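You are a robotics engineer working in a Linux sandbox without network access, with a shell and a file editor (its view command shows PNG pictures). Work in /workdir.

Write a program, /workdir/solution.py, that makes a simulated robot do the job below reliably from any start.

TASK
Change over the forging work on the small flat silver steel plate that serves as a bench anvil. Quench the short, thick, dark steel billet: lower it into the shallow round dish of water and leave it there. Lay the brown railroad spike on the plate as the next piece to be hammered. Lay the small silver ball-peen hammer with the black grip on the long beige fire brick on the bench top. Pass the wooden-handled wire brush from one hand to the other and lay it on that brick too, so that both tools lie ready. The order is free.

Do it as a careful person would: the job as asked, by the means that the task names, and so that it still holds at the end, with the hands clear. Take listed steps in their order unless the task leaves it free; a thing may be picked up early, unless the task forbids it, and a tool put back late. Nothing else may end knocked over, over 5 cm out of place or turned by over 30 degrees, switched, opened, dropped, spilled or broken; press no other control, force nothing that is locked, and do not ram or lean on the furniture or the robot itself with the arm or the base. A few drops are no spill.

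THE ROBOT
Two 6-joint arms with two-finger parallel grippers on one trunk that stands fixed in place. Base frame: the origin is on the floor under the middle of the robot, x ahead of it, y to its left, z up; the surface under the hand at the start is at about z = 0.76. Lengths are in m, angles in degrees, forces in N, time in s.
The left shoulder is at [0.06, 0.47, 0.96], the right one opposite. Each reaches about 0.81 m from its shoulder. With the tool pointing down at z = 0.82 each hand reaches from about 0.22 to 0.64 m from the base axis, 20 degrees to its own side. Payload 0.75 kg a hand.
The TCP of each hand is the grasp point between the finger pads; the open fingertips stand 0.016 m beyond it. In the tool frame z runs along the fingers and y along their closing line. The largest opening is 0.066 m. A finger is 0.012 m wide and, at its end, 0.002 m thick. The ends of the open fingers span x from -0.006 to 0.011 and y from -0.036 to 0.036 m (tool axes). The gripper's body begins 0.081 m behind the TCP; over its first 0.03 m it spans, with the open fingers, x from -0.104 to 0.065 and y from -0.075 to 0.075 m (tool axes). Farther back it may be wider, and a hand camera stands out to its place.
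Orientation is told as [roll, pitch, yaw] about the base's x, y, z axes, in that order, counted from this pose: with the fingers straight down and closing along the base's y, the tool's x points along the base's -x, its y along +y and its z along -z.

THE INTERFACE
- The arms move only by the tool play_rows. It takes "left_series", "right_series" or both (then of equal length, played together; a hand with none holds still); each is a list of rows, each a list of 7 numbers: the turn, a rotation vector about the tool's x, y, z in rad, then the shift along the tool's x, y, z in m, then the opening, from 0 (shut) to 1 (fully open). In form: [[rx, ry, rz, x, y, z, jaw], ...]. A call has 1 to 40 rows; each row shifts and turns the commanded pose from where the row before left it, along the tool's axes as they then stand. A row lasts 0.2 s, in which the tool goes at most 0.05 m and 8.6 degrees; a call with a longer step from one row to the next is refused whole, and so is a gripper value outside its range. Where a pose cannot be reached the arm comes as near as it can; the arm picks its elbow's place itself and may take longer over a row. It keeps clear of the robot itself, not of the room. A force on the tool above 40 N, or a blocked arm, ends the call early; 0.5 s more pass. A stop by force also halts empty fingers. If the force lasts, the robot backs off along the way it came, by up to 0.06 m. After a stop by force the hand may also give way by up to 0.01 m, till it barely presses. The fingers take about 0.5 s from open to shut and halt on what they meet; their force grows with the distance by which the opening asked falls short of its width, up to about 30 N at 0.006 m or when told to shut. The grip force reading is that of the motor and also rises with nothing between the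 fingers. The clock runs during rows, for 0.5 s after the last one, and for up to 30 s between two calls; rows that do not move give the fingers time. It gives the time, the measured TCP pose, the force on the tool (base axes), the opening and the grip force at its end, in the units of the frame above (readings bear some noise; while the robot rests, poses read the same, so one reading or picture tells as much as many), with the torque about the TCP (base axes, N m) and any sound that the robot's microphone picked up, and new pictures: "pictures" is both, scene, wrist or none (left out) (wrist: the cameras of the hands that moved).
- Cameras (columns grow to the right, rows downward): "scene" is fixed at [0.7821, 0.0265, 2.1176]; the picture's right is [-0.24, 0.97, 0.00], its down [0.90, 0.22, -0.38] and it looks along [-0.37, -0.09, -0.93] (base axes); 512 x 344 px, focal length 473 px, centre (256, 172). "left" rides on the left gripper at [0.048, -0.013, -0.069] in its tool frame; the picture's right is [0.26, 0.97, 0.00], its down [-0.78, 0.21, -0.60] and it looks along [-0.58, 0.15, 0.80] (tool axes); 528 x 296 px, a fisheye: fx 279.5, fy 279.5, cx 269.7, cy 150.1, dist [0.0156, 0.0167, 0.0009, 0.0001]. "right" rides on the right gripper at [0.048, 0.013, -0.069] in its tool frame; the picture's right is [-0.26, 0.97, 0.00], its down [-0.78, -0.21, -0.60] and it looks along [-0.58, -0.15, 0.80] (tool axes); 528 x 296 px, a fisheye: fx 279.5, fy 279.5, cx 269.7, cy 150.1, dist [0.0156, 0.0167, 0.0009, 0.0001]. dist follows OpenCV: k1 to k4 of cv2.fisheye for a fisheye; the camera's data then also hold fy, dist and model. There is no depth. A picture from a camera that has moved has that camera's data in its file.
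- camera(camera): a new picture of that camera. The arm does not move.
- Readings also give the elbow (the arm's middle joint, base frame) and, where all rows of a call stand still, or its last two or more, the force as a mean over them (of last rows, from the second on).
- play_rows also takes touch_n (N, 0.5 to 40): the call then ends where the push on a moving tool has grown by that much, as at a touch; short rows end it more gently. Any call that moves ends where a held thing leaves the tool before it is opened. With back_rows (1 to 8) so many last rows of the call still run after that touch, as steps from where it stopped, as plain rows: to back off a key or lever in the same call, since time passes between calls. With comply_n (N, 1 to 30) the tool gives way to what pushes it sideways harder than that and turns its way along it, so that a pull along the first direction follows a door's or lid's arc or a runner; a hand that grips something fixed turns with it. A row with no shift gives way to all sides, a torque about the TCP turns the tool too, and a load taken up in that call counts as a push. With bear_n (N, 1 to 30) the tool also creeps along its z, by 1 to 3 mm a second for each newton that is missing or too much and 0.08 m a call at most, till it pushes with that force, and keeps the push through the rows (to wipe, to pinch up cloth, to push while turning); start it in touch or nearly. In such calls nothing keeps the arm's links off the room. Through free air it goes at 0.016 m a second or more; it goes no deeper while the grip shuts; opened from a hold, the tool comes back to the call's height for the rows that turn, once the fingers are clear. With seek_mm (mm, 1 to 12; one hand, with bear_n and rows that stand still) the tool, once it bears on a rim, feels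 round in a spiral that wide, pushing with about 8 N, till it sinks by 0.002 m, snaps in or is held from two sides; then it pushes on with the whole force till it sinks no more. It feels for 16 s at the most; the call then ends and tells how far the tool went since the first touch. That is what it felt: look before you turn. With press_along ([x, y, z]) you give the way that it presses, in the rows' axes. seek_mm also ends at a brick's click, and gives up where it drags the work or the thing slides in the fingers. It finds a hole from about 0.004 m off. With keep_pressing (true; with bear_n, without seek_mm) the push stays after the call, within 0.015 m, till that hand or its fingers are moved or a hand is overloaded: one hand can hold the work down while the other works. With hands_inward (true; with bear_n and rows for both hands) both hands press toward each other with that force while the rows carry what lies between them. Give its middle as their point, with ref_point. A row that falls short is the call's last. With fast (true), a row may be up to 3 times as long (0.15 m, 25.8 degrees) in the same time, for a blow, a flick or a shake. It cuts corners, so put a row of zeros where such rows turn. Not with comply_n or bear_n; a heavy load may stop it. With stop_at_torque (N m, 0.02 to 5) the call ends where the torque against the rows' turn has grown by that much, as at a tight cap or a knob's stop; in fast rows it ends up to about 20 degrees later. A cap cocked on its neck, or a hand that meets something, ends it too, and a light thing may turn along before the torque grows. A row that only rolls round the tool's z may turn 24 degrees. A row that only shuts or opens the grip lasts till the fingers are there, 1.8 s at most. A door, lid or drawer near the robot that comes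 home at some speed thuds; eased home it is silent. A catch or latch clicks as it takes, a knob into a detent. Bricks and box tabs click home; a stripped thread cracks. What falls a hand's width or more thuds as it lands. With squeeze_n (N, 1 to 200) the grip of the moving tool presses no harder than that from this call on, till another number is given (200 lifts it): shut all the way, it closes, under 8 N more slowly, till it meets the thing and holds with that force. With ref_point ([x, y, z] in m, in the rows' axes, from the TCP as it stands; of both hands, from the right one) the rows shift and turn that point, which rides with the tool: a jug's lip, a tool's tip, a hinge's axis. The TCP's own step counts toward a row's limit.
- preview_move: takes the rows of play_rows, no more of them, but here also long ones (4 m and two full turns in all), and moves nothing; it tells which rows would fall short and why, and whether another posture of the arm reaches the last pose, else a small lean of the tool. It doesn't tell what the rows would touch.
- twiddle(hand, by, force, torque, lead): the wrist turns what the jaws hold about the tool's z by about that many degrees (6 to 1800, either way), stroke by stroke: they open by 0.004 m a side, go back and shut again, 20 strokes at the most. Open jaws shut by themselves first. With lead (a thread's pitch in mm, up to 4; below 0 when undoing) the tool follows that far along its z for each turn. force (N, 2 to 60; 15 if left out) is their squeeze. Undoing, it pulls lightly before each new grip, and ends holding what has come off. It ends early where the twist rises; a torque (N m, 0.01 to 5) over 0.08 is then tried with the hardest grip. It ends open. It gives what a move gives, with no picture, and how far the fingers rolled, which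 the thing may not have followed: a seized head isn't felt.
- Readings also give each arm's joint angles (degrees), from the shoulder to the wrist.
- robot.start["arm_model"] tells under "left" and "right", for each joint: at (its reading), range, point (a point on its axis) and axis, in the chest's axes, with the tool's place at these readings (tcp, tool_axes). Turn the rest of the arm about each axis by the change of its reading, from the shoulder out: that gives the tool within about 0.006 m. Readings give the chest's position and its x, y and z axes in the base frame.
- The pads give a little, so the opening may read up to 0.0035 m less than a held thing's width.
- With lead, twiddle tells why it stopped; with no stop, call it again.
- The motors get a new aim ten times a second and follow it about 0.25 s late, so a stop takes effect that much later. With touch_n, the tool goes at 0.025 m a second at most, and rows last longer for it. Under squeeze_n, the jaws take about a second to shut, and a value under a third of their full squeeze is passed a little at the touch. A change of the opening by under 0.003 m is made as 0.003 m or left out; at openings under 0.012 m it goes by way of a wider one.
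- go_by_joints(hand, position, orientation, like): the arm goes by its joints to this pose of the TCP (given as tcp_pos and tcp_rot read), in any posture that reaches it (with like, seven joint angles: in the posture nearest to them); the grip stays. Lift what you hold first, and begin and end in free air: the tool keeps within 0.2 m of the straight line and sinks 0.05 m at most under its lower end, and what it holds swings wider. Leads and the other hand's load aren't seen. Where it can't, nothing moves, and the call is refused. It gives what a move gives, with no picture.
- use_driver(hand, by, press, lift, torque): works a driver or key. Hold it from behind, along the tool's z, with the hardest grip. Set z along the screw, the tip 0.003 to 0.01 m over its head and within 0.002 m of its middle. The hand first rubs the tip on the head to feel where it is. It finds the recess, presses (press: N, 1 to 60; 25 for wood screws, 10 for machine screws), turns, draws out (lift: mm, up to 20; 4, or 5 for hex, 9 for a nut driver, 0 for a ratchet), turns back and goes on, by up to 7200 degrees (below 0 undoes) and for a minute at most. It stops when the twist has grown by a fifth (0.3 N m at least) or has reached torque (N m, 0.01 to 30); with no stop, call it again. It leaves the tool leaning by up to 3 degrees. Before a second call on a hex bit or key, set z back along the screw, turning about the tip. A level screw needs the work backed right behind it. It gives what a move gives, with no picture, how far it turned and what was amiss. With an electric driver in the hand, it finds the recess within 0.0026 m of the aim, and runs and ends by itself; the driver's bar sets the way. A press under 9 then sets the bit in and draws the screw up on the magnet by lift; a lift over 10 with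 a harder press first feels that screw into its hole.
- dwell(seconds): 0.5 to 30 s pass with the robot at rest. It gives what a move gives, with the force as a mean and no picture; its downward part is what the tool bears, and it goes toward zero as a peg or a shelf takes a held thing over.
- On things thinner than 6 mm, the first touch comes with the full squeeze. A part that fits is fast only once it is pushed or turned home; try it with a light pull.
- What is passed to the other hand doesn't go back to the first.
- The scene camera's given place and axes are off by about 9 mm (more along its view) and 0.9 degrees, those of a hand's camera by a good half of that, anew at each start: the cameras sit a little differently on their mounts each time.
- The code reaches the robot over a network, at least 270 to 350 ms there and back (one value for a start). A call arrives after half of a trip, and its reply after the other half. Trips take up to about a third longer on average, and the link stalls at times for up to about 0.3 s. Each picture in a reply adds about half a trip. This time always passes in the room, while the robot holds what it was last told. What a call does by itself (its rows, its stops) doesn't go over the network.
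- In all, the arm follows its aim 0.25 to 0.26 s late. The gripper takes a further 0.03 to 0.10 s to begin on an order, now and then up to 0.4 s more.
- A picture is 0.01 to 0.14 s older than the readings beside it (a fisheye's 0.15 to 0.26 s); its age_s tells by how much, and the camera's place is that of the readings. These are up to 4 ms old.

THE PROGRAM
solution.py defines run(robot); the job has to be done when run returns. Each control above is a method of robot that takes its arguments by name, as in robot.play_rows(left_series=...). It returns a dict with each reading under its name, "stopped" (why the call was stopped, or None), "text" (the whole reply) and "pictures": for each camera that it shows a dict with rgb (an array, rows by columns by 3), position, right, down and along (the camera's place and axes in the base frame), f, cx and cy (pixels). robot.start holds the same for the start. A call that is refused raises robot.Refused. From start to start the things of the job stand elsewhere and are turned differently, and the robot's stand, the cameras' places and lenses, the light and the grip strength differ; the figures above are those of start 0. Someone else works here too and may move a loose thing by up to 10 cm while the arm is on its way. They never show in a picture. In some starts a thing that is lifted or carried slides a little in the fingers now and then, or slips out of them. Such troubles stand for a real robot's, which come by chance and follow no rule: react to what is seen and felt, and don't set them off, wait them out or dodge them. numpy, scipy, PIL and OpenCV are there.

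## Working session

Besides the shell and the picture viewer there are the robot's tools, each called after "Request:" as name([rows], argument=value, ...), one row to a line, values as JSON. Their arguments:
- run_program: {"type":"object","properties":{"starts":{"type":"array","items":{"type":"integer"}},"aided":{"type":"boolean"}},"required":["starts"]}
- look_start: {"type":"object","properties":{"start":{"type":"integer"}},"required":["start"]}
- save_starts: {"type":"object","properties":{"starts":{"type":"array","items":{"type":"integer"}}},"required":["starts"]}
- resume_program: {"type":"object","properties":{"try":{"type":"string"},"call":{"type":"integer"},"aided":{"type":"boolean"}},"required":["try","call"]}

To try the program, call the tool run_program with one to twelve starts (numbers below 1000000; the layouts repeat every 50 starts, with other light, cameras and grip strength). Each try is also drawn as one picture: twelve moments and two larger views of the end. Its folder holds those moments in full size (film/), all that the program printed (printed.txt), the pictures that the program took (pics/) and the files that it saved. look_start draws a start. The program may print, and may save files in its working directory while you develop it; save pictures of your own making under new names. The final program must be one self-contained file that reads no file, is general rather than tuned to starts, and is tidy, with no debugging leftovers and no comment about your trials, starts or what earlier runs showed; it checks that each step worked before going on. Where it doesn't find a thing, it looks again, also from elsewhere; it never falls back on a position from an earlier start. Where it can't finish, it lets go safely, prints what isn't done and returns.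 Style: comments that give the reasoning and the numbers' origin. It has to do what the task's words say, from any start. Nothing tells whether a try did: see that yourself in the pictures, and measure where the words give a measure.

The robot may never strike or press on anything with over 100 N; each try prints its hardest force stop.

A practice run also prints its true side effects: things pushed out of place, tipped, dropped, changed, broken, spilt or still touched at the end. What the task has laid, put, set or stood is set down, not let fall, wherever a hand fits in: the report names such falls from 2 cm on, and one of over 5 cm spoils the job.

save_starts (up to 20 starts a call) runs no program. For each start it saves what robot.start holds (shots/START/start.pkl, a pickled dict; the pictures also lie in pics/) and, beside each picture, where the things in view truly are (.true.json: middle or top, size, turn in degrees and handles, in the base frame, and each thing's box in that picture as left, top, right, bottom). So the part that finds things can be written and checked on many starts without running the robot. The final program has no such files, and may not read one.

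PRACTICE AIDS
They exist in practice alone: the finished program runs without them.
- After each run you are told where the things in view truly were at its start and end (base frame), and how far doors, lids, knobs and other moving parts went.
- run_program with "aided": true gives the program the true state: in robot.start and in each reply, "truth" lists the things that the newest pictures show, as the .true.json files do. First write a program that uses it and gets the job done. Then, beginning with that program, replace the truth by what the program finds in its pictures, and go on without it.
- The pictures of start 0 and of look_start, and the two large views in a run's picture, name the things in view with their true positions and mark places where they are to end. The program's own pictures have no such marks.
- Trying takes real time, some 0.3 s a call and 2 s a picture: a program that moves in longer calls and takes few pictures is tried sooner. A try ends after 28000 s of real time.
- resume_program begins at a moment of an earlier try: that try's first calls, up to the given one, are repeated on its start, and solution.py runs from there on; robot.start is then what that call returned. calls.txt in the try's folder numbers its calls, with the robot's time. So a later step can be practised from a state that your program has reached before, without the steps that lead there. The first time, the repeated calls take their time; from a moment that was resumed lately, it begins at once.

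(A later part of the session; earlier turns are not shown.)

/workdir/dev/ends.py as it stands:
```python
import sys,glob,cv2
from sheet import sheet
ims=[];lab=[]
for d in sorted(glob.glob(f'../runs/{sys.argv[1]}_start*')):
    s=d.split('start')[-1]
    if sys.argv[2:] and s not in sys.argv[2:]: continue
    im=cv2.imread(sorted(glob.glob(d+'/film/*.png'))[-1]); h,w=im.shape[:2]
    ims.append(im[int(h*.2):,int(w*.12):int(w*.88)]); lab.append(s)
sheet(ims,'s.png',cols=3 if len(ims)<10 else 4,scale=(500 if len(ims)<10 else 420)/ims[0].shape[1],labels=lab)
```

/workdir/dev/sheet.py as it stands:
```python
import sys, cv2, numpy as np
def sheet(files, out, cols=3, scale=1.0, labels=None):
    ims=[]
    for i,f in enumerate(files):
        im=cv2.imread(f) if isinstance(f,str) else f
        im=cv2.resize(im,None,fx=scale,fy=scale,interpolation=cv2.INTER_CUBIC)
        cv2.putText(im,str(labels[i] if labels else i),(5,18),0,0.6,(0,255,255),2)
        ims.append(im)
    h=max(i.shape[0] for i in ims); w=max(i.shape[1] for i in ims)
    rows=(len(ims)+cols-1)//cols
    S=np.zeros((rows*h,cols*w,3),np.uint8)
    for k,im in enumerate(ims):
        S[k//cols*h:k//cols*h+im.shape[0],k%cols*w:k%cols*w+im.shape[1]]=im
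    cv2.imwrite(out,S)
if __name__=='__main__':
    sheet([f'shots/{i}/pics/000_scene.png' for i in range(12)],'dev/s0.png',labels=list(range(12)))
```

```bash
sed -n 1231,1650p /workdir/solution.py
```

```text
        for x, y, yaw in product(np.arange(0.28, 0.58, 0.04), np.arange(-0.4, 0.41, 0.04), range(0, 360, 30)):
            pose = pose_at(x, y, BENCH_Z, yaw * DEG)
            feet = shape.footprint(pose)
            inside = (np.abs(feet[:, :2] - (0.44, 0)) < (0.2, 0.44)).all()
            if inside and self.cell.beneath(shape, pose) == "bench" and self.gap(feet, [name]) > 25 * MM:
                distance, reach = np.linalg.norm(pose[:2] - [near[:2], arm.chain.shoulder[:2]], axis=1)
                places.append((distance / 0.1 + over(reach, 0.5, 0.04), pose))
        return places

    def best_place(self, arm, load, start, places, bound=np.inf):
        """(cost, pose) of the best of the places for a load that is now at `start`; long turns cost."""
        best = (bound, None)
        first = compose(start, load.grip)
        for cost, pose in sorted(places, key=cost_of):
            if cost >= best[0]:
                break
            hand = compose(pose, load.grip)
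            swing = wrap(hand[3] - arm.chain.bearing(hand)) - wrap(first[3] - arm.chain.bearing(first))
            cost += (swing / (100 * DEG)) ** 2
            if cost < best[0]:
                cost += self.work_cost(arm, load, pose, 0.7)  # on the way down, friction helps to bear it
            if cost < best[0]:
                best = (cost, pose)
        return best

    def taking(self, arm, load, start, cost=0):
        """The way to take a thing that lies at `start` with a grip; between close neighbours the jaws open less."""
        return min((Way(cost + extra + self.work_cost(arm, load, start, 1, room), arm, load.grip, room, None)
                    for room, extra in ((JAW_ROOM, 0), (5 * MM, 1.5))), key=cost_of)

    def best_pick(self, name, start, arms, places):
        """The best way to take a thing to one of the places with one hand."""
        shape, best = self.map.shapes[name], NO_WAY
        for (cost, grip), arm in product(self.grips(shape), arms):
            if cost < best.cost:
                load = Load(name, shape, grip)
                pick = self.taking(arm, load, start, cost)
                onward, place = self.best_place(arm, load, start, places, best.cost - pick.cost)
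                if place is not None:
                    best = pick._replace(cost=pick.cost + onward, place=place)
        return best

    def passing_places(self, load):
        """(cost, pose) of the brush between the arms, the held end to the left, low over the bench."""
        places, yaw = [], 90 * np.sign(load.grip[0] - load.shape.balance)
        for x, y, skew in product((0.3, 0.33, 0.36, 0.39), (-0.09, -0.03, 0.03), (0, -15, 15)):
            pose = compose(pose_at(x, y, BENCH_Z, (yaw + skew) * DEG), pose_at(x=-load.shape.balance))
            lift = max([0] + [-np.min(above, where=beside < 20 * MM, initial=0)
                              for _, beside, above in self.obstacles(load.shape.footprint(pose), [load.name])])
            pose[2] += lift + 30 * MM
            places.append((lift / 0.02 + (skew / 15) ** 2 + over(-x, -0.36, 0.04) + ((y + 0.03) / 0.08) ** 2, pose))
        return places

    def best_handover(self, giver, load, start, bound=NO_WAY.cost):
        """Where and how the other hand best takes over a load, so that it can go on to the goal with it."""
        taker, best, opening = self.cell.other(giver), NO_WAY._replace(cost=bound), load.shape.width + 3 * JAW_ROOM
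        spots, goals = self.passing_places(load), self.goal_places(load.name, load.shape)
        for grip in (grip_pose(load.shape, *grip) for grip in PASS_GRIPS):
            if apart(hand_balls(load.grip, opening), hand_balls(grip, opening)) > 7 * MM:
                places = [(cost + self.strain(taker, compose(pose, grip)), pose) for cost, pose in spots]
                there, place = self.best_place(giver, load, start, places, best.cost)
                if place is not None:
                    onward, goal = self.best_place(taker, load._replace(grip=grip), place, goals, best.cost - there)
                    if goal is not None:
                        best = Way(there + onward, taker, grip, 1.5 * JAW_ROOM, place)
        return best

    def best_pass(self, name, start, giver):
        """The best way to take a thing so that it can be passed on."""
        shape, best = self.map.shapes[name], NO_WAY
        for load in (Load(name, shape, grip_pose(shape, *grip)) for grip in PASS_GRIPS):
            pick = self.taking(giver, load, start)
            if pick.cost < best.cost:
                onward = self.best_handover(giver, load, start, best.cost - pick.cost)
                if onward.arm:
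                    best = pick._replace(cost=pick.cost + onward.cost, place=onward.place)
        return best


# ----------------------------------------------------------------------- job

DETOUR = 6  # cost of first moving a thing to where it is easier to take
TRIES = 7   # for each thing


class Job:
    def __init__(self, robot):
        self.cell = Cell(robot)
        self.map, self.plan = self.cell.map, Planner(self.cell)
        self.left, self.right = self.cell.arms
        self.calibrated = set()
        self.laid = set()     # things that were set down on their goals and not touched since
        self.relayed = set()  # things that were set down within easier reach and not lost since
        self.passed = False   # whether the brush has gone from the left hand to the right

    # ---- moving

    def travel(self, arm, target, opening=None, descend=True):
        """Up if need be, across clear of everything while the jaws get ready, and down to a pose."""
        height = self.plan.safe_height(arm, target)
        if height > arm.pose()[2] + 3 * MM:
            arm.move(arm.goal + pose_at(z=max(height - arm.goal[2], 0)), GENTLE if arm.load else STEADY)
            arm.settle(8 * MM)
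        arm.opening = opening or arm.opening
        arm.move(target + pose_at(z=max(height - target[2], 0)), STEADY if arm.load else BRISK)
        if descend and height > target[2]:
            arm.move(target, GENTLE)

    def park(self, arm):
        if np.linalg.norm((arm.goal - arm.rest_pose)[:3]) > 0.02:
            self.travel(arm, arm.rest_pose, FULL_OPEN)

    # ---- looking

    def look_from(self, arm, point, yaw, distance):
        """The hand camera's picture of a point, as a list; empty if the arm can't get a view of it."""
        self.park(self.cell.other(arm))
        pose = self.plan.viewpoint(arm, point, yaw, distance)
        if pose is None:
            return []
        self.travel(arm, pose, FULL_OPEN)
        return self.cell.views(arm.hand)

    def calibrate(self, arm):
        """Three views of the things from different sides give the arm's joint offsets."""
        if arm not in self.calibrated and self.map.shapes:
            spots = np.array([self.map[name][:3] for name in self.map.shapes])
            own = spots[np.argsort(np.linalg.norm(spots - arm.chain.shoulder, axis=1))[:4]]
            point = (own.mean(0) + spots.mean(0)) / 2
            for swing in (-45, 0, 45):
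                self.cell.refine(self.look_from(arm, point, arm.chain.bearing(point) + swing * DEG, 0.34))
            self.calibrated.add(arm)

    def distrust(self, arm):
        """A hand that has missed may not be where it seems to be: it is calibrated anew before its next use."""
        self.map.doubt(arm.hand)
        self.cell.mounts_to_fit.add(arm.hand)
        self.calibrated.discard(arm)

    def look_for(self, name, spot):
        """Look for a thing round a spot with the nearer hand's camera; tells whether it was found."""
        arm, point = self.left if spot[1] > 0 else self.right, np.r_[spot[:2], BENCH_Z]
        self.calibrate(arm)
        views = self.look_from(arm, point, arm.chain.bearing(point), 0.3)
        found = bool(views) and self.cell.search(name, views, point[:2] + square(SHIFT))
        self.cell.refine(views)
        return found

    def survey(self):
        """With the hands out of the way, find everything; what is missing is looked for from close by."""
        self.cell.take_stock(self.cell.views("scene"))
        for name in sorted(self.cell.expected - set(self.map.shapes)):
            if not self.look_for(name, self.map[name]):
                self.cell.expected.remove(name)

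    def find(self, name):
        """Make sure of a thing: if the survey hasn't shown it, comb the bench outward from where it last was."""
        if name not in self.map.shapes:
            spots = sorted(product((0.33, 0.56), (0.36, 0.12, -0.12, -0.36)),
                           key=lambda spot: np.linalg.norm(spot - self.map[name][:2]))
            if not any(self.look_for(name, spot) for spot in spots):
                raise Trouble(f"the {name} isn't to be seen")
        elif name in self.laid | self.cell.fallen:
            # From afar a thing that was laid well can seem amiss, and one on its side can seem upright.
            self.look_for(name, self.map[name])

    # ---- taking

    def direct_way(self, name, pose):
        """The best way to take a thing that lies at a pose on to its goal."""
        if name == "brush" and not self.passed:
            return self.plan.best_pass(name, pose, self.left)
        arms = [self.right] if name == "brush" else self.cell.arms
        return self.plan.best_pick(name, pose, arms, self.plan.goal_places(name, self.map.shapes[name]))

    def choose(self, name):
        """How to take a thing, and to which places on the bench if it isn't to go straight to its goal."""
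        shape, pose, holder = self.map.shapes[name], self.map[name], GOALS[name]
        way = self.direct_way(name, pose)
        if way is NO_WAY or (way.cost > DETOUR and name not in self.relayed):
            arms = [self.right] if name == "brush" and self.passed else self.cell.arms
            worker = min(arms, key=lambda arm: np.linalg.norm(self.map[holder][:3] - arm.chain.shoulder))
            worker = self.left if name == "brush" and not self.passed else worker
            places = self.plan.free_places(name, shape, worker.chain.shoulder * [1, 0.6, 1] + [0.3, 0, 0], worker)
            relay = self.plan.best_pick(name, pose, arms, places)
            if relay is not NO_WAY:
                after = self.direct_way(name, relay.place)
                if after is NO_WAY:  # the goal itself is the trouble: what lies on it has to be laid anew
                    self.laid -= {other for other in GOALS if GOALS[other] == holder}
                in_the_way = way is NO_WAY and self.cell.beneath(shape, pose) != "bench"
                if in_the_way or DETOUR + relay.cost + after.cost < way.cost:
                    return relay, places
        if way is NO_WAY:
            raise Trouble(f"no way was found to take the {name} to the {holder}")
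        return way, None

    def approach(self, name, way, excused):
        """Bring the open fingers to just above a thing; gives the look that didn't show it in place, if any."""
        shape, pose, (_, arm, grip, room, _) = self.map.shapes[name], self.map[name], way
        middle = to_base(pose, np.array([grip[0] / 2, 0, shape.top]))
        views = self.look_from(arm, middle, pose[3] + grip[3], 0.14 + 0.85 * shape.radius)
        if views and not self.cell.still_there(name, views) and "whole" not in excused:
            return "whole"
        self.cell.refine(views)
        # Line up with the fingertips 5 mm over the thing; going on down, the arm's lag stays the same.
        above = compose(self.map[name], grip) + pose_at(z=shape.top - shape.tips + 5 * MM)
        self.travel(arm, above, shape.width + 2 * room)
        arm.settle(2 * MM)
        if "last" not in excused and not self.cell.still_there(name, self.cell.views(arm.hand)):
            return "last"
        return None

    def pick(self, name):
        """Take a thing; gives the arm that holds it and the places that it was taken for.

        If it doesn't show where it is expected, it is sought anew. If it hasn't moved after all, that
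        look was spoilt by the hand's shadow or by glare, and doesn't count the next time.
        """
        excused = set()
        for _ in range(5):
            way, places = self.choose(name)
            self.calibrate(way.arm)
            planned = self.map[name]
            amiss = self.approach(name, way, excused)
            if not amiss:
                try:
                    self.grasp(way.arm, name, way.grip)
                except Trouble:
                    self.distrust(way.arm)
                    raise
                return way.arm, places
            self.park(way.arm)
            self.survey()
            self.find(name)
            excused = excused | {amiss} if self.cell.has_stayed(name, planned) else set()
        raise Trouble(f"the {name} doesn't lie still")

    def grasp(self, arm, name, grip):
        shape, pose = self.map.shapes[name], self.map[name]
        self.laid.discard(name)
        arm.engaged = True
        arm.move(compose(pose, grip), CREEP)
        arm.settle(4 * MM)  # a smaller miss may be the fingertips on the bench, which mustn't press
        if arm.pose()[2] > arm.goal[2] + 6 * MM:
            raise Trouble(f"the fingers don't get round the {name}")
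        arm.set_jaws(0)
        # The width tells best whether a thing lies on its side.
        shape = next((lying for lying in (shape, *SHAPES[name]) if lying.fits(arm.width())), None)
        if shape is None:
            raise Trouble(f"the fingers haven't closed on the {name}")
        # The pads have centred and squared the thing; the rest of the grip is as the hand got to it.
        reached = relative(pose, arm.pose())
        arm.load = Load(name, shape, pose_at(reached[0], 0, reached[2], grip[3], *reached[4:]))
        self.cell.forget(name)
        self.cell.expected.discard(name)
        self.relayed.discard(name)

    def draw_in(self, arm):
        """Bring a load in from the bench's front edge, since no load belongs over it.

        An end within 25 mm of the robot's stand might hook under it, so that is pulled out before it rises.
        The light brush, which bounces, is also lifted slanting inward, as far as there is room.
        """
        name, shape, _ = arm.load
        hooked = STAND_X + 25 * MM - shape.footprint(arm.load_pose())[:, 0].min()
        if hooked > 0:
            arm.move(arm.goal + pose_at(x=hooked + 15 * MM, z=12 * MM), GENTLE)
        pose = arm.load_pose()
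        inward = min(BENCH_X + 0.09 - pose[0], self.plan.gap(shape.footprint(pose), [name]))
        if name == "brush" and inward > 10 * MM:
            arm.move(arm.goal + pose_at(x=inward, z=0.03), GENTLE)

    # ---- passing on and setting down

    def bring(self, arm, places):
        """Carry the load to above the best of the places; gives that place."""
        place = self.plan.best_place(arm, arm.load, arm.load_pose(), places)[1]
        if place is None:
            raise Trouble(f"there is no place for the {arm.load.name} within reach")
        self.travel(arm, compose(place, arm.load.grip) + pose_at(z=0.02), descend=False)
        return place

    def set_down(self, arm, place, floor, highest=0.018):
        """Let go only once the load is felt to rest, and at about the height of that floor."""
        load, hand = arm.load, compose(place, arm.load.grip)
        arm.move(hand + pose_at(z=0.02), GENTLE)
        arm.settle(2.5 * MM)
        if not -0.025 < arm.land(hand[2]) < highest:
            raise Trouble(f"the {load.name} doesn't come to rest on the {floor}")
        pose = arm.load_pose()
        self.cell.note(load.name, load.shape, pose_at(*pose[:2], BENCH_Z + FLOORS[floor], pose[3]))
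        arm.withdraw()

    def deliver(self, arm):
        """Lay the load on its goal, which may be moved while the hand is on its way."""
        name, shape, _ = arm.load
        holder, second_look = GOALS[name], False
        for _ in range(4):
            planned = self.map[holder]
            place = self.bring(arm, self.plan.goal_places(name, shape))
            views = self.cell.views(arm.hand, "scene")
            if self.cell.still_there(holder, views) or second_look:
                self.cell.refine(views)
                self.set_down(arm, compose(self.map[holder], relative(planned, place)), holder)
                self.laid.add(name)
                return
            self.travel(arm, self.plan.stand_off(arm, planned[:3]), descend=False)
            self.cell.take_stock(self.cell.views("scene"))
            if holder not in self.map.shapes:
                break
            second_look = self.cell.has_stayed(holder, planned)
        raise Trouble(f"the {holder} isn't where it was")

    def hand_over(self, giver):
        """Pass the brush in the air: the giver lets go only once the taker's fingers are felt to hold it."""
        name, shape, held = giver.load
        _, taker, grip, room, place = self.plan.best_handover(giver, giver.load, giver.load_pose())
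        if taker is None:
            raise Trouble(f"there is no place to pass the {name} at")
        self.travel(giver, compose(place, held))
        giver.settle(3 * MM)
        self.travel(taker, compose(compose(giver.load_pose(), grip), pose_at(z=0.11)))
        taker.opening, taker.engaged = min(shape.width + 2 * room, FULL_OPEN), True
        for height, step in ((0.03, GENTLE), (0, CREEP)):
            taker.move(compose(giver.load_pose(), grip) + pose_at(z=height), step)
            taker.settle(2 * MM)
        taker.set_jaws(0)
        if not shape.fits(taker.width()):
            raise Trouble("the second hand hasn't closed on the brush")
        reached = relative(giver.load_pose(), taker.pose())
        taker.load, giver.load = Load(name, shape, pose_at(reached[0], 0, reached[2], grip[3], *reached[4:])), None
        giver.set_jaws(shape.width + 2 * room)
        self.passed = True
        giver.move(compose(giver.goal, pose_at(z=0.09)), GENTLE)
        giver.engaged = False
        self.park(giver)

    def transfer(self, name):
        if name == "brush":
            self.calibrate(self.right)
        arm, places = self.pick(name)
        self.draw_in(arm)
        if places:
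            self.set_down(arm, self.bring(arm, places), "bench")
            self.relayed.add(name)
        elif name == "brush" and not self.passed:
            self.hand_over(arm)
            self.deliver(self.right)
        else:
            self.deliver(arm)

    def clear_hands(self):
        """Empty hands rise, a load left over from trouble is set down on the bare bench, and both arms park."""
        for arm in sorted(self.cell.arms, key=lambda arm: bool(arm.load)):
            if arm.load:
                places = self.plan.free_places(arm.load.name, arm.load.shape, arm.pose(), arm)
                self.set_down(arm, self.bring(arm, places), "bench", highest=np.inf)
            elif arm.engaged:
                arm.withdraw()
            self.park(arm)

    # ---- the whole

    def in_place(self, name):
        """Whether a thing was set down on its goal and is seen to lie well within it."""
        if name not in self.laid or name not in self.map.shapes:
            return False
        shape, pose = self.map.shapes[name], self.map[name]
        points = shape.footprint(pose)[:, :3] if name == "billet" else [pose[:3], shape.centre(pose)]
        return self.cell.depth_in(GOALS[name], points) > 6 * MM

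    def next_step(self, tries):
        things = self.cell.things()
        plate_taken = "billet" in things and self.cell.beneath(*things["billet"]) == "plate"
        steps = [name for name in GOALS if not self.in_place(name) and tries[name] < TRIES
                 and not (name == "spike" and plate_taken)]
        # After two tries the others have their turn, in case one of them is in the way.
        return min(steps, key=lambda name: tries[name] // 2, default=None)

    def let_go(self):
        """At the very end: a load that has found no place is lowered where it is, and the hands go clear."""
        for arm in self.cell.arms:
            with suppress(Trouble, self.cell.robot.Refused):
                if arm.load:
                    arm.land(arm.pose()[2] + BENCH_Z - arm.load_pose()[2])
            with suppress(Trouble, self.cell.robot.Refused):
                if arm.load or arm.engaged:
                    arm.withdraw()
                self.park(arm)

    def run(self):
        """Look, do the next open step, and look again, till all is seen in place or the tries are spent."""
        tries = dict.fromkeys(GOALS, 0)
        for _ in range(TRIES * len(GOALS) + 5):
            try:
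                self.clear_hands()
                self.survey()
                name = self.next_step(tries)
                if name is None:
                    break
                tries[name] += 1
                self.find(GOALS[name])
                self.find(name)
                if not self.in_place(name):
                    self.transfer(name)
            except (Trouble, self.cell.robot.Refused) as trouble:
                print(f"Trouble: {trouble}.")
        self.let_go()
        for name in GOALS:
            if not self.in_place(name):
                print(f"Not done: the {name} isn't seen to lie on the {GOALS[name]}.")


def run(robot):
    Job(robot).run()
```

Request:
run_program(starts=[2000,2002,2004,2006,2008,2011,2012,2015,2017,2018,2020,2023], aided=false)

```text
start 2000: the program ran to its end; ended at 320 s after 150 calls; force stops 0; side effects: none; picture: runs/040_start2000/film.png
truly, at the start (base frame, m): steel billet middle [0.42, -0.08, 0.779], turned -90.0 degrees; flux dish middle [0.414, 0.101, 0.781], turned 93.0 degrees; railroad spike middle [0.337, -0.101, 0.768], turned -90.0 degrees; steel plate middle [0.42, -0.08, 0.764], turned -90.0 degrees; ball-peen hammer middle [0.31, -0.394, 0.77], turned -90.0 degrees; large fire brick middle [0.5, -0.327, 0.792], turned -124.0 degrees; wire brush middle [0.293, 0.181, 0.78], turned 96.0 degrees; hand file middle [0.715, -0.428, 0.769], turned -91.0 degrees; right bench drawer middle [0.378, -0.42, 0.644], slid to 0.0 (shut 0.0, open 0.33); center punch middle [0.778, -0.393, 0.766], turned 3.0 degrees; wrench jaw middle [0.738, -0.118, 0.777], slid to -0.0 (shut -0.012, open 0.03)
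truly, at the end (base frame, m): steel billet middle [0.417, 0.098, 0.775], turned -75.0 degrees; flux dish middle [0.416, 0.098, 0.781], turned 93.0 degrees; railroad spike middle [0.433, -0.067, 0.776], turned -90.0 degrees; steel plate middle [0.42, -0.08, 0.764], turned -90.0 degrees; ball-peen hammer middle [0.461, -0.331, 0.833], turned -124.0 degrees; large fire brick middle [0.5, -0.327, 0.792], turned -124.0 degrees; wire brush middle [0.521, -0.361, 0.844], turned 55.0 degrees; steel lid middle [0.305, 0.575, 1.113], turned -90.0 degrees; oil quench can middle [0.305, 0.575, 0.93], turned -80.0 degrees
truly, parts that move: right bench drawer slides from 0 (shut) to 330 (open) mm: 0 at the start, 0 to 0 on the way, 0 at the end; wrench jaw slides from -12 (shut) to 30 (open) mm: -0 at the start, -0 to -0 on the way, -0 at the end; wrench nut turns from -1080 (shut) to 2700 (open) degrees: -0 at the start, -0 to -0 on the way, -0 at the end; box jaw tongs rein turns from -7 (shut) to 28 (open) degrees: -0.1 at the start, -0.1 to -0.1 on the way, -0.1 at the end; left bench drawer slides from 0 (shut) to 330 (open) mm: 0 at the start, 0 to 0 on the way, 0 at the end; igniter button slides from 0 (shut) to 8 (open) mm: -0 at the start, -0 to -0 on the way, -0 at the end

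start 2002: the program ran to its end; ended at 316 s after 157 calls; force stops 0; side effects: none; picture: runs/040_start2002/film.png
truly, at the start (base frame, m): steel billet middle [0.42, -0.03, 0.779], turned -90.0 degrees; flux dish middle [0.425, 0.22, 0.781], turned 7.0 degrees; railroad spike middle [0.335, -0.031, 0.768], turned -93.0 degrees; steel plate middle [0.42, -0.03, 0.764], turned -90.0 degrees; ball-peen hammer middle [0.31, -0.344, 0.77], turned -90.0 degrees; large fire brick middle [0.55, -0.313, 0.792], turned -21.0 degrees; wire brush middle [0.27, 0.1, 0.78], turned -90.0 degrees
truly, at the end (base frame, m): steel billet middle [0.43, 0.218, 0.775], turned -60.0 degrees; flux dish middle [0.428, 0.218, 0.781], turned 8.0 degrees; railroad spike middle [0.43, -0.02, 0.776], turned -91.0 degrees; steel plate middle [0.42, -0.03, 0.764], turned -90.0 degrees; ball-peen hammer middle [0.543, -0.27, 0.833], turned 158.0 degrees; large fire brick middle [0.55, -0.313, 0.792], turned -21.0 degrees; wire brush middle [0.568, -0.348, 0.844], turned 161.0 degrees
truly, parts that move: right bench drawer slides from 0 (shut) to 330 (open) mm: 0 at the start, 0 to 0 on the way, 0 at the end; wrench jaw slides from -12 (shut) to 30 (open) mm: -0 at the start, -0 to -0 on the way, -0 at the end; wrench nut turns from -1080 (shut) to 2700 (open) degrees: -0 at the start, -0 to -0 on the way, -0 at the end; box jaw tongs rein turns from -7 (shut) to 28 (open) degrees: -0.1 at the start, -0.1 to -0.1 on the way, -0.1 at the end; left bench drawer slides from 0 (shut) to 330 (open) mm: 0 at the start, 0 to 0 on the way, 0 at the end

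start 2004: the program ran to its end; ended at 301 s after 147 calls; force stops 0; side effects: none; picture: runs/040_start2004/film.png
truly, at the start (base frame, m): steel billet middle [0.47, 0.12, 0.779], turned -90.0 degrees; flux dish middle [0.618, 0.215, 0.781], turned -98.0 degrees; railroad spike middle [0.456, 0.027, 0.768], turned 176.0 degrees; steel plate middle [0.47, 0.12, 0.764], turned -90.0 degrees; ball-peen hammer middle [0.36, -0.194, 0.77], turned -90.0 degrees; large fire brick middle [0.576, -0.252, 0.792], turned -9.0 degrees; wire brush middle [0.31, 0.145, 0.78], turned 84.0 degrees; right bench drawer middle [0.428, -0.22, 0.644], slid to 0.0 (shut 0.0, open 0.33)
truly, at the end (base frame, m): flux dish middle [0.623, 0.213, 0.781], turned -98.0 degrees; railroad spike middle [0.469, 0.109, 0.776], turned 91.0 degrees; steel plate middle [0.467, 0.12, 0.764], turned -90.0 degrees; ball-peen hammer middle [0.559, -0.214, 0.833], turned 170.0 degrees; large fire brick middle [0.576, -0.252, 0.792], turned -9.0 degrees; wire brush middle [0.555, -0.279, 0.844], turned -8.0 degrees
truly, parts that move: right bench drawer slides from 0 (shut) to 330 (open) mm: 0 at the start, 0 to 0 on the way, 0 at the end; wrench jaw slides from -12 (shut) to 30 (open) mm: -0 at the start, -0 to -0 on the way, -0 at the end; wrench nut turns from -1080 (shut) to 2700 (open) degrees: -0 at the start, -0 to -0 on the way, -0 at the end; grinder switch turns from -22 (shut) to 22 (open) degrees: -22 at the start, -22 to -22 on the way, -22 at the end; left bench drawer slides from 0 (shut) to 330 (open) mm: 0 at the start, 0 to 0 on the way, 0 at the end; grinding wheel turns from 0 (shut) to 360 (open) degrees: 0 at the start, 0 to 0 on the way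, 0 at the end; box jaw tongs rein turns from -7 (shut) to 28 (open) degrees: -0.1 at the start, -0.1 to -0.1 on the way, -0.1 at the end

start 2006: the program ran to its end; ended at 261 s after 125 calls; force stops 0; side effects: none; picture: runs/040_start2006/film.png
truly, at the start (base frame, m): steel billet middle [0.42, 0.07, 0.779], turned -90.0 degrees; flux dish middle [0.527, 0.237, 0.781], turned 78.0 degrees; railroad spike middle [0.323, 0.109, 0.768], turned 93.0 degrees; steel plate middle [0.42, 0.07, 0.764], turned -90.0 degrees; ball-peen hammer middle [0.31, -0.244, 0.77], turned -90.0 degrees; large fire brick middle [0.545, -0.207, 0.792], turned 141.0 degrees; wire brush middle [0.27, 0.2, 0.78], turned -90.0 degrees; right bench drawer middle [0.378, -0.27, 0.644], slid to 0.0 (shut 0.0, open 0.33)
truly, at the end (base frame, m): flux dish middle [0.53, 0.235, 0.781], turned 78.0 degrees; railroad spike middle [0.417, 0.058, 0.776], turned 90.0 degrees; steel plate middle [0.42, 0.07, 0.764], turned -90.0 degrees; ball-peen hammer middle [0.549, -0.252, 0.833], turned -39.0 degrees; large fire brick middle [0.545, -0.207, 0.792], turned 141.0 degrees; wire brush middle [0.579, -0.197, 0.844], turned 135.0 degrees
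truly, parts that move: right bench drawer slides from 0 (shut) to 330 (open) mm: 0 at the start, 0 to 0 on the way, 0 at the end; wrench jaw slides from -12 (shut) to 30 (open) mm: -0 at the start, -0 to -0 on the way, -0 at the end; wrench nut turns from -1080 (shut) to 2700 (open) degrees: -0 at the start, -0 to -0 on the way, -0 at the end; box jaw tongs rein turns from -7 (shut) to 28 (open) degrees: -0.1 at the start, -0.1 to -0.1 on the way, -0.1 at the end; left bench drawer slides from 0 (shut) to 330 (open) mm: 0 at the start, 0 to 0 on the way, 0 at the end

start 2008: the program ran to its end; ended at 673 s after 228 calls; force stops 0; side effects: brush on the floor; picture: runs/040_start2008/film.png
truly, at the start (base frame, m): steel billet middle [0.42, 0.02, 0.779], turned -90.0 degrees; flux dish middle [0.413, 0.23, 0.781], turned -157.0 degrees; railroad spike middle [0.404, -0.078, 0.768], turned -172.0 degrees; steel plate middle [0.42, 0.02, 0.764], turned -90.0 degrees; ball-peen hammer middle [0.31, -0.294, 0.77], turned -90.0 degrees; large fire brick middle [0.567, -0.274, 0.792], turned -94.0 degrees; wire brush middle [0.27, 0.15, 0.78], turned -90.0 degrees; pipe wrench middle [0.728, 0.165, 0.773], turned -90.0 degrees
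truly, at the end (base frame, m): flux dish middle [0.416, 0.227, 0.781], turned -157.0 degrees; railroad spike middle [0.431, 0.031, 0.776], turned -90.0 degrees; steel plate middle [0.42, 0.02, 0.764], turned -90.0 degrees; ball-peen hammer middle [0.535, -0.3, 0.833], turned -95.0 degrees; large fire brick middle [0.567, -0.274, 0.792], turned -94.0 degrees
truly, parts that move: right bench drawer slides from 0 (shut) to 330 (open) mm: 0 at the start, 0 to 0 on the way, 0 at the end; wrench jaw slides from -12 (shut) to 30 (open) mm: -0 at the start, -0 to -0 on the way, -0 at the end; wrench nut turns from -1080 (shut) to 2700 (open) degrees: -0 at the start, -0 to -0 on the way, -0 at the end; box jaw tongs rein turns from -7 (shut) to 28 (open) degrees: -0.1 at the start, -0.1 to -0.1 on the way, -0.1 at the end; left bench drawer slides from 0 (shut) to 330 (open) mm: 0 at the start, 0 to 0 on the way, 0 at the end; igniter button slides from 0 (shut) to 8 (open) mm: -0 at the start, -0 to -0 on the way, -0 at the end; forge door turns from 0 (shut) to 100 (open) degrees: 0 at the start, 0 to 0 on the way, 0 at the end; grinder switch turns from -22 (shut) to 22 (open) degrees: -22 at the start, -22 to -22 on the way, -22 at the end
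Trouble: the brush has slipped out of the left hand.
Trouble: the brush isn't to be seen.
Trouble: the brush isn't to be seen.
Trouble: the brush isn't to be seen.
Trouble: the brush isn't to be seen.
Trouble: the brush isn't to be seen.
Trouble: the brush isn't to be seen.
Not done: the brush isn't seen to lie on the brick.

start 2011: the program ran to its end; ended at 258 s after 128 calls; force stops 0; side effects: none; picture: runs/040_start2011/film.png
truly, at the start (base frame, m): steel billet middle [0.42, 0.07, 0.779], turned -90.0 degrees; flux dish middle [0.536, 0.312, 0.781], turned -27.0 degrees; railroad spike middle [0.339, 0.103, 0.768], turned -90.0 degrees; steel plate middle [0.42, 0.07, 0.764], turned -90.0 degrees; ball-peen hammer middle [0.31, -0.244, 0.77], turned -90.0 degrees; large fire brick middle [0.519, -0.263, 0.792], turned -30.0 degrees; wire brush middle [0.264, 0.117, 0.78], turned -91.0 degrees; right bench drawer middle [0.378, -0.27, 0.644], slid to 0.0 (shut 0.0, open 0.33)
truly, at the end (base frame, m): flux dish middle [0.54, 0.31, 0.781], turned -27.0 degrees; railroad spike middle [0.43, 0.074, 0.776], turned -90.0 degrees; steel plate middle [0.42, 0.069, 0.764], turned -90.0 degrees; ball-peen hammer middle [0.516, -0.218, 0.833], turned 149.0 degrees; large fire brick middle [0.519, -0.263, 0.792], turned -30.0 degrees; wire brush middle [0.526, -0.298, 0.844], turned 151.0 degrees
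truly, parts that move: right bench drawer slides from 0 (shut) to 330 (open) mm: 0 at the start, 0 to 0 on the way, 0 at the end; wrench jaw slides from -12 (shut) to 30 (open) mm: -0 at the start, -0 to -0 on the way, -0 at the end; wrench nut turns from -1080 (shut) to 2700 (open) degrees: -0 at the start, -0 to -0 on the way, -0 at the end; box jaw tongs rein turns from -7 (shut) to 28 (open) degrees: -0.1 at the start, -0.1 to -0.1 on the way, -0.1 at the end

start 2012: the program ran to its end; ended at 287 s after 139 calls; force stops 0; side effects: none; picture: runs/040_start2012/film.png
truly, at the start (base frame, m): steel billet middle [0.42, 0.07, 0.779], turned -90.0 degrees; flux dish middle [0.568, 0.27, 0.781], turned 145.0 degrees; railroad spike middle [0.337, 0.049, 0.768], turned -90.0 degrees; steel plate middle [0.42, 0.07, 0.764], turned -90.0 degrees; ball-peen hammer middle [0.31, -0.244, 0.77], turned -90.0 degrees; large fire brick middle [0.568, -0.246, 0.792], turned -92.0 degrees; wire brush middle [0.316, 0.307, 0.78], turned -40.0 degrees; right bench drawer middle [0.378, -0.27, 0.644], slid to 0.0 (shut 0.0, open 0.33)
truly, at the end (base frame, m): flux dish middle [0.57, 0.269, 0.781], turned 145.0 degrees; railroad spike middle [0.432, 0.071, 0.776], turned -90.0 degrees; steel plate middle [0.42, 0.07, 0.764], turned -90.0 degrees; ball-peen hammer middle [0.537, -0.274, 0.833], turned -93.0 degrees; large fire brick middle [0.568, -0.246, 0.792], turned -92.0 degrees; wire brush middle [0.598, -0.269, 0.844], turned 80.0 degrees
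truly, parts that move: right bench drawer slides from 0 (shut) to 330 (open) mm: 0 at the start, 0 to 0 on the way, 0 at the end; wrench jaw slides from -12 (shut) to 30 (open) mm: -0 at the start, -0 to -0 on the way, -0 at the end; wrench nut turns from -1080 (shut) to 2700 (open) degrees: -0 at the start, -0 to -0 on the way, -0 at the end; box jaw tongs rein turns from -7 (shut) to 28 (open) degrees: -0.1 at the start, -0.1 to -0.1 on the way, -0.1 at the end; left bench drawer slides from 0 (shut) to 330 (open) mm: 0 at the start, 0 to 0 on the way, 0 at the end

start 2015: the program ran to its end; ended at 331 s after 160 calls; force stops 0; side effects: none; picture: runs/040_start2015/film.png
truly, at the start (base frame, m): steel billet middle [0.42, -0.08, 0.779], turned -90.0 degrees; flux dish middle [0.474, 0.071, 0.781], turned 77.0 degrees; railroad spike middle [0.319, -0.063, 0.768], turned 90.0 degrees; steel plate middle [0.42, -0.08, 0.764], turned -90.0 degrees; ball-peen hammer middle [0.31, -0.394, 0.77], turned -90.0 degrees; large fire brick middle [0.585, -0.29, 0.792], turned -110.0 degrees; wire brush middle [0.27, 0.05, 0.78], turned -90.0 degrees
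truly, at the end (base frame, m): steel billet middle [0.476, 0.064, 0.775], turned -90.0 degrees; flux dish middle [0.476, 0.065, 0.781], turned 77.0 degrees; railroad spike middle [0.42, -0.08, 0.776], turned 90.0 degrees; steel plate middle [0.42, -0.08, 0.764], turned -90.0 degrees; ball-peen hammer middle [0.549, -0.304, 0.833], turned -111.0 degrees; large fire brick middle [0.585, -0.29, 0.792], turned -110.0 degrees; wire brush middle [0.629, -0.278, 0.844], turned -110.0 degrees; steel lid middle [0.305, 0.575, 1.113], turned -90.0 degrees; oil quench can middle [0.305, 0.575, 0.93], turned -80.0 degrees
truly, parts that move: right bench drawer slides from 0 (shut) to 330 (open) mm: 0 at the start, 0 to 0 on the way, 0 at the end; wrench jaw slides from -12 (shut) to 30 (open) mm: -0 at the start, -0 to -0 on the way, -0 at the end; wrench nut turns from -1080 (shut) to 2700 (open) degrees: -0 at the start, -0 to -0 on the way, -0 at the end; box jaw tongs rein turns from -7 (shut) to 28 (open) degrees: -0.1 at the start, -0.1 to -0.1 on the way, -0.1 at the end; left bench drawer slides from 0 (shut) to 330 (open) mm: 0 at the start, 0 to 0 on the way, 0 at the end

start 2017: the program ran to its end; ended at 308 s after 159 calls; force stops 0; side effects: none; picture: runs/040_start2017/film.png
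truly, at the start (base frame, m): steel billet middle [0.42, -0.03, 0.779], turned -90.0 degrees; flux dish middle [0.515, 0.14, 0.781], turned -111.0 degrees; railroad spike middle [0.288, -0.13, 0.768], turned 32.0 degrees; steel plate middle [0.42, -0.03, 0.764], turned -90.0 degrees; ball-peen hammer middle [0.31, -0.344, 0.77], turned -90.0 degrees; large fire brick middle [0.514, -0.314, 0.792], turned 9.0 degrees; wire brush middle [0.265, 0.183, 0.78], turned 84.0 degrees; right bench drawer middle [0.378, -0.37, 0.644], slid to 0.0 (shut 0.0, open 0.33)
truly, at the end (base frame, m): steel billet middle [0.518, 0.138, 0.775], turned -60.0 degrees; flux dish middle [0.518, 0.138, 0.781], turned -111.0 degrees; railroad spike middle [0.417, -0.031, 0.776], turned 90.0 degrees; steel plate middle [0.42, -0.03, 0.764], turned -90.0 degrees; ball-peen hammer middle [0.486, -0.284, 0.833], turned -172.0 degrees; large fire brick middle [0.514, -0.314, 0.792], turned 9.0 degrees; wire brush middle [0.505, -0.348, 0.844], turned 8.0 degrees
truly, parts that move: right bench drawer slides from 0 (shut) to 330 (open) mm: 0 at the start, 0 to 0 on the way, 0 at the end; wrench jaw slides from -12 (shut) to 30 (open) mm: -0 at the start, -0 to -0 on the way, -0 at the end; wrench nut turns from -1080 (shut) to 2700 (open) degrees: -0 at the start, -0 to -0 on the way, -0 at the end; box jaw tongs rein turns from -7 (shut) to 28 (open) degrees: -0.1 at the start, -0.1 to -0.1 on the way, -0.1 at the end; left bench drawer slides from 0 (shut) to 330 (open) mm: 0 at the start, 0 to 0 on the way, 0 at the end

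start 2018: the program ran to its end; ended at 326 s after 152 calls; force stops 0; side effects: none; picture: runs/040_start2018/film.png
truly, at the start (base frame, m): steel billet middle [0.42, 0.02, 0.779], turned -90.0 degrees; flux dish middle [0.465, 0.171, 0.781], turned 11.0 degrees; railroad spike middle [0.284, 0.041, 0.768], turned 60.0 degrees; steel plate middle [0.42, 0.02, 0.764], turned -90.0 degrees; ball-peen hammer middle [0.31, -0.294, 0.77], turned -90.0 degrees; large fire brick middle [0.472, -0.244, 0.792], turned -71.0 degrees; wire brush middle [0.283, 0.282, 0.78], turned 63.0 degrees; pipe wrench middle [0.728, 0.165, 0.773], turned -90.0 degrees; left bench drawer middle [0.378, 0.46, 0.644], slid to 0.0 (shut 0.0, open 0.33); wrench nut middle [0.753, 0.035, 0.777], turned to -0.0 degrees (shut -1080.0, open 2700.0); right bench drawer middle [0.378, -0.32, 0.644], slid to 0.0 (shut 0.0, open 0.33); wrench jaw middle [0.738, -0.018, 0.777], slid to -0.0 (shut -0.012, open 0.03)
truly, at the end (base frame, m): flux dish middle [0.469, 0.166, 0.781], turned 11.0 degrees; railroad spike middle [0.421, 0.007, 0.776], turned 91.0 degrees; steel plate middle [0.42, 0.02, 0.764], turned -90.0 degrees; ball-peen hammer middle [0.453, -0.281, 0.833], turned -71.0 degrees; large fire brick middle [0.472, -0.244, 0.792], turned -71.0 degrees; wire brush middle [0.511, -0.255, 0.844], turned 101.0 degrees
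truly, parts that move: left bench drawer slides from 0 (shut) to 330 (open) mm: 0 at the start, 0 to 0 on the way, 0 at the end; wrench nut turns from -1080 (shut) to 2700 (open) degrees: -0 at the start, -0 to -0 on the way, -0 at the end; right bench drawer slides from 0 (shut) to 330 (open) mm: 0 at the start, 0 to 0 on the way, 0 at the end; wrench jaw slides from -12 (shut) to 30 (open) mm: -0 at the start, -0 to -0 on the way, -0 at the end; igniter button slides from 0 (shut) to 8 (open) mm: -0 at the start, -0 to -0 on the way, -0 at the end; box jaw tongs rein turns from -7 (shut) to 28 (open) degrees: -0.1 at the start, -0.1 to -0.1 on the way, -0.1 at the end

start 2020: the program ran to its end; ended at 278 s after 135 calls; force stops 0; side effects: none; picture: runs/040_start2020/film.png
truly, at the start (base frame, m): steel billet middle [0.42, 0.02, 0.779], turned -90.0 degrees; flux dish middle [0.397, 0.219, 0.781], turned -38.0 degrees; railroad spike middle [0.337, -0.001, 0.768], turned -90.0 degrees; steel plate middle [0.42, 0.02, 0.764], turned -90.0 degrees; ball-peen hammer middle [0.31, -0.294, 0.77], turned -90.0 degrees; large fire brick middle [0.518, -0.287, 0.792], turned -58.0 degrees; wire brush middle [0.27, 0.15, 0.78], turned -90.0 degrees; right bench drawer middle [0.378, -0.32, 0.644], slid to 0.0 (shut 0.0, open 0.33)
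truly, at the end (base frame, m): flux dish middle [0.401, 0.214, 0.781], turned -38.0 degrees; railroad spike middle [0.432, 0.023, 0.776], turned -89.0 degrees; steel plate middle [0.42, 0.02, 0.764], turned -90.0 degrees; ball-peen hammer middle [0.505, -0.327, 0.833], turned -60.0 degrees; large fire brick middle [0.518, -0.287, 0.792], turned -58.0 degrees; wire brush middle [0.54, -0.251, 0.844], turned -65.0 degrees
truly, parts that move: right bench drawer slides from 0 (shut) to 330 (open) mm: 0 at the start, 0 to 0 on the way, 0 at the end; wrench jaw slides from -12 (shut) to 30 (open) mm: -0 at the start, -0 to -0 on the way, -0 at the end; wrench nut turns from -1080 (shut) to 2700 (open) degrees: -0 at the start, -0 to -0 on the way, -0 at the end; left bench drawer slides from 0 (shut) to 330 (open) mm: 0 at the start, 0 to 0 on the way, 0 at the end; grinding wheel turns from 0 (shut) to 360 (open) degrees: 0 at the start, 0 to 0 on the way, 0 at the end; grinder switch turns from -22 (shut) to 22 (open) degrees: -22 at the start, -22 to -22 on the way, -22 at the end; box jaw tongs rein turns from -7 (shut) to 28 (open) degrees: -0.1 at the start, -0.1 to -0.1 on the way, -0.1 at the end

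start 2023: the program ran to its end; ended at 328 s after 161 calls; force stops 0; side effects: none; picture: runs/040_start2023/film.png
truly, at the start (base frame, m): steel billet middle [0.47, -0.08, 0.779], turned -90.0 degrees; flux dish middle [0.582, 0.094, 0.781], turned -102.0 degrees; railroad spike middle [0.387, -0.101, 0.768], turned -90.0 degrees; steel plate middle [0.47, -0.08, 0.764], turned -90.0 degrees; ball-peen hammer middle [0.36, -0.394, 0.77], turned -90.0 degrees; large fire brick middle [0.595, -0.303, 0.792], turned 35.0 degrees; wire brush middle [0.313, 0.082, 0.78], turned -87.0 degrees; right bench drawer middle [0.428, -0.42, 0.644], slid to 0.0 (shut 0.0, open 0.33)
truly, at the end (base frame, m): steel billet middle [0.585, 0.094, 0.775], turned -45.0 degrees; flux dish middle [0.584, 0.093, 0.781], turned -103.0 degrees; railroad spike middle [0.479, -0.072, 0.776], turned -90.0 degrees; steel plate middle [0.469, -0.08, 0.764], turned -90.0 degrees; ball-peen hammer middle [0.558, -0.289, 0.833], turned -146.0 degrees; large fire brick middle [0.595, -0.303, 0.792], turned 35.0 degrees; wire brush middle [0.641, -0.317, 0.844], turned -146.0 degrees; steel lid middle [0.355, 0.575, 1.113], turned -90.0 degrees
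truly, parts that move: right bench drawer slides from 0 (shut) to 330 (open) mm: 0 at the start, 0 to 0 on the way, 0 at the end; wrench jaw slides from -12 (shut) to 30 (open) mm: -0 at the start, -0 to -0 on the way, -0 at the end; wrench nut turns from -1080 (shut) to 2700 (open) degrees: -0 at the start, -0 to -0 on the way, -0 at the end; box jaw tongs rein turns from -7 (shut) to 28 (open) degrees: -0.1 at the start, -0.1 to -0.1 on the way, -0.1 at the end; left bench drawer slides from 0 (shut) to 330 (open) mm: 0 at the start, 0 to 0 on the way, 0 at the end
```

View /workdir/runs/040_start2008/film.png

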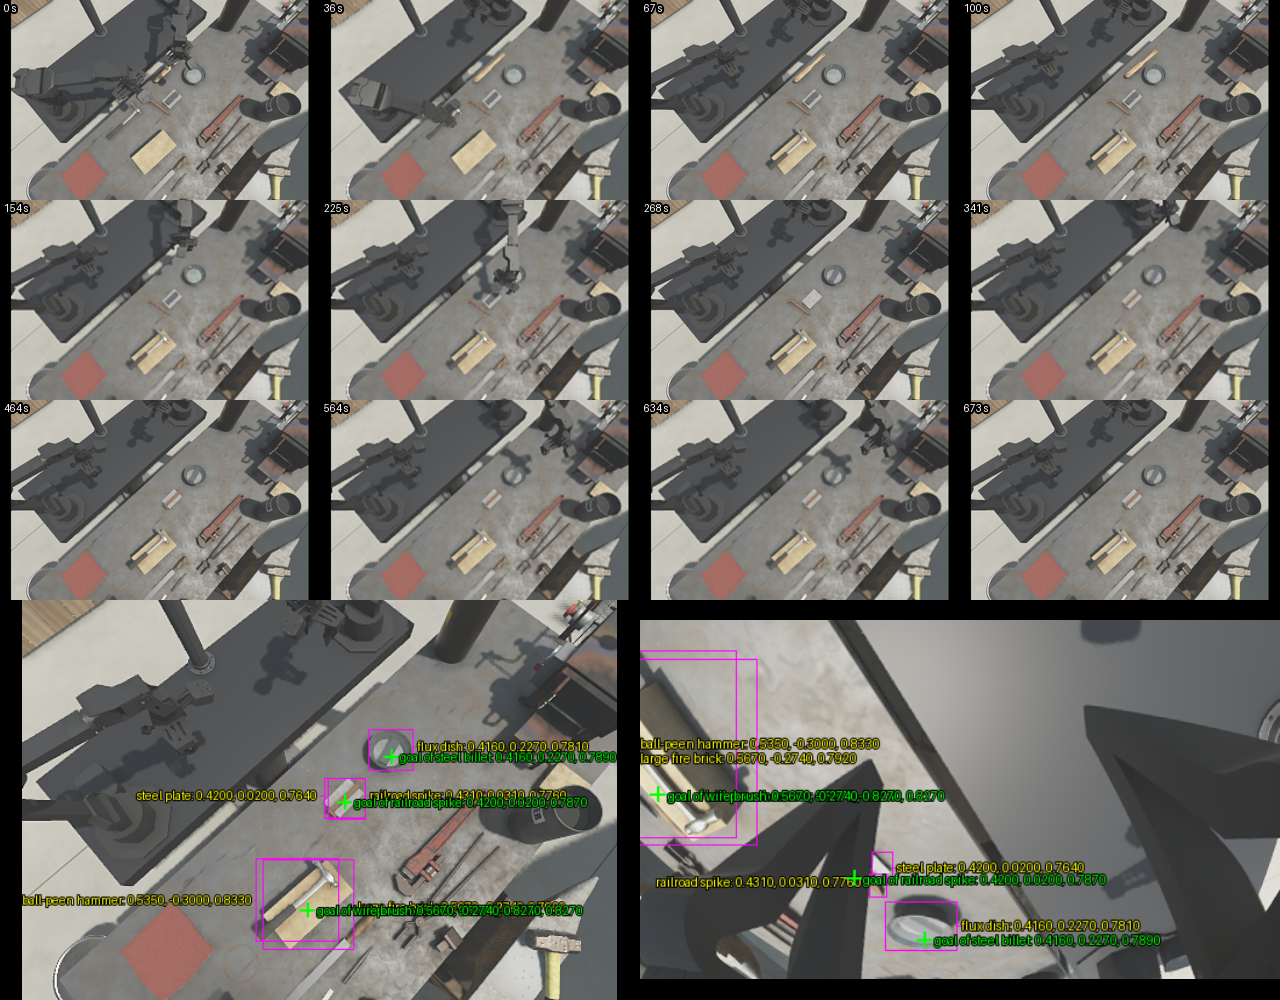

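```bash
cd /workdir/dev; sed -n 1,75p ../runs/040_start2008/calls.txt | cut -c1-260; ls ../runs/040_start2008 ../runs/040_start2008/pics | head -60; python3 ends.py 040 2004 2006 2011 2012 2018 2020
```

```text
1 3.5 s play_rows
2 7.0 s play_rows
3 7.3 s camera
4 16.7 s play_rows
5 17.0 s camera
6 20.6 s play_rows
7 20.9 s camera
8 24.1 s play_rows
9 24.4 s camera
10 27.3 s play_rows
11 27.6 s camera
12 30.2 s play_rows
13 31.8 s play_rows
14 33.2 s play_rows
15 33.5 s camera
16 35.9 s play_rows
17 37.5 s play_rows
18 40.4 s play_rows
19 42.0 s play_rows
20 45.5 s play_rows
21 45.8 s camera
22 46.3 s camera
23 48.0 s play_rows
24 49.5 s play_rows
25 50.9 s play_rows
26 53.2 s play_rows
27 54.8 s play_rows
28 56.4 s play_rows
29 58.9 s play_rows
30 61.1 s play_rows
31 66.6 s play_rows
32 66.9 s camera
33 73.7 s play_rows
34 74.0 s camera
35 77.7 s play_rows
36 78.0 s camera
37 81.3 s play_rows
38 81.7 s camera
39 85.9 s play_rows
40 86.3 s camera
41 89.3 s play_rows
42 91.0 s play_rows
43 92.4 s play_rows
44 92.7 s camera
45 94.8 s play_rows
46 96.4 s play_rows
47 99.9 s play_rows
48 100.2 s camera
49 112.3 s play_rows
50 112.6 s camera
51 115.3 s play_rows
52 117.0 s play_rows
53 118.4 s play_rows
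54 118.8 s camera
55 121.2 s play_rows
56 122.8 s play_rows
57 125.7 s play_rows
58 127.6 s play_rows
59 129.3 s play_rows
60 131.6 s play_rows
61 140.0 s play_rows
62 140.3 s camera
63 146.3 s play_rows
64 146.6 s camera
65 153.6 s play_rows
66 153.9 s camera
67 160.4 s play_rows
68 160.7 s camera
69 166.1 s play_rows
70 166.4 s camera
71 172.4 s play_rows
72 172.7 s camera
73 178.9 s play_rows
74 181.6 s play_rows
75 181.9 s camera
../runs/040_start2008:
calls.txt
film
film.png
pics
printed.txt
solution.py

../runs/040_start2008/pics:
000_left.json
000_left.png
000_right.json
000_right.png
000_scene.json
000_scene.png
004_scene.json
004_scene.png
007_right.json
007_right.png
009_right.json
009_right.png
012_right.json
012_right.png
014_right.json
014_right.png
019_right.json
019_right.png
027_right.json
027_right.png
028_scene.json
028_scene.png
041_scene.json
041_scene.png
044_left.json
044_left.png
046_left.json
046_left.png
049_left.json
049_left.png
051_left.json
051_left.png
056_left.json
056_left.png
062_scene.json
062_scene.png
065_left.json
065_left.png
070_left.json
070_left.png
080_scene.json
080_scene.png
082_left.json
082_left.png
085_left.json
085_left.png
087_left.json
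087_left.png
090_left.json
090_left.png
092_left.json
```

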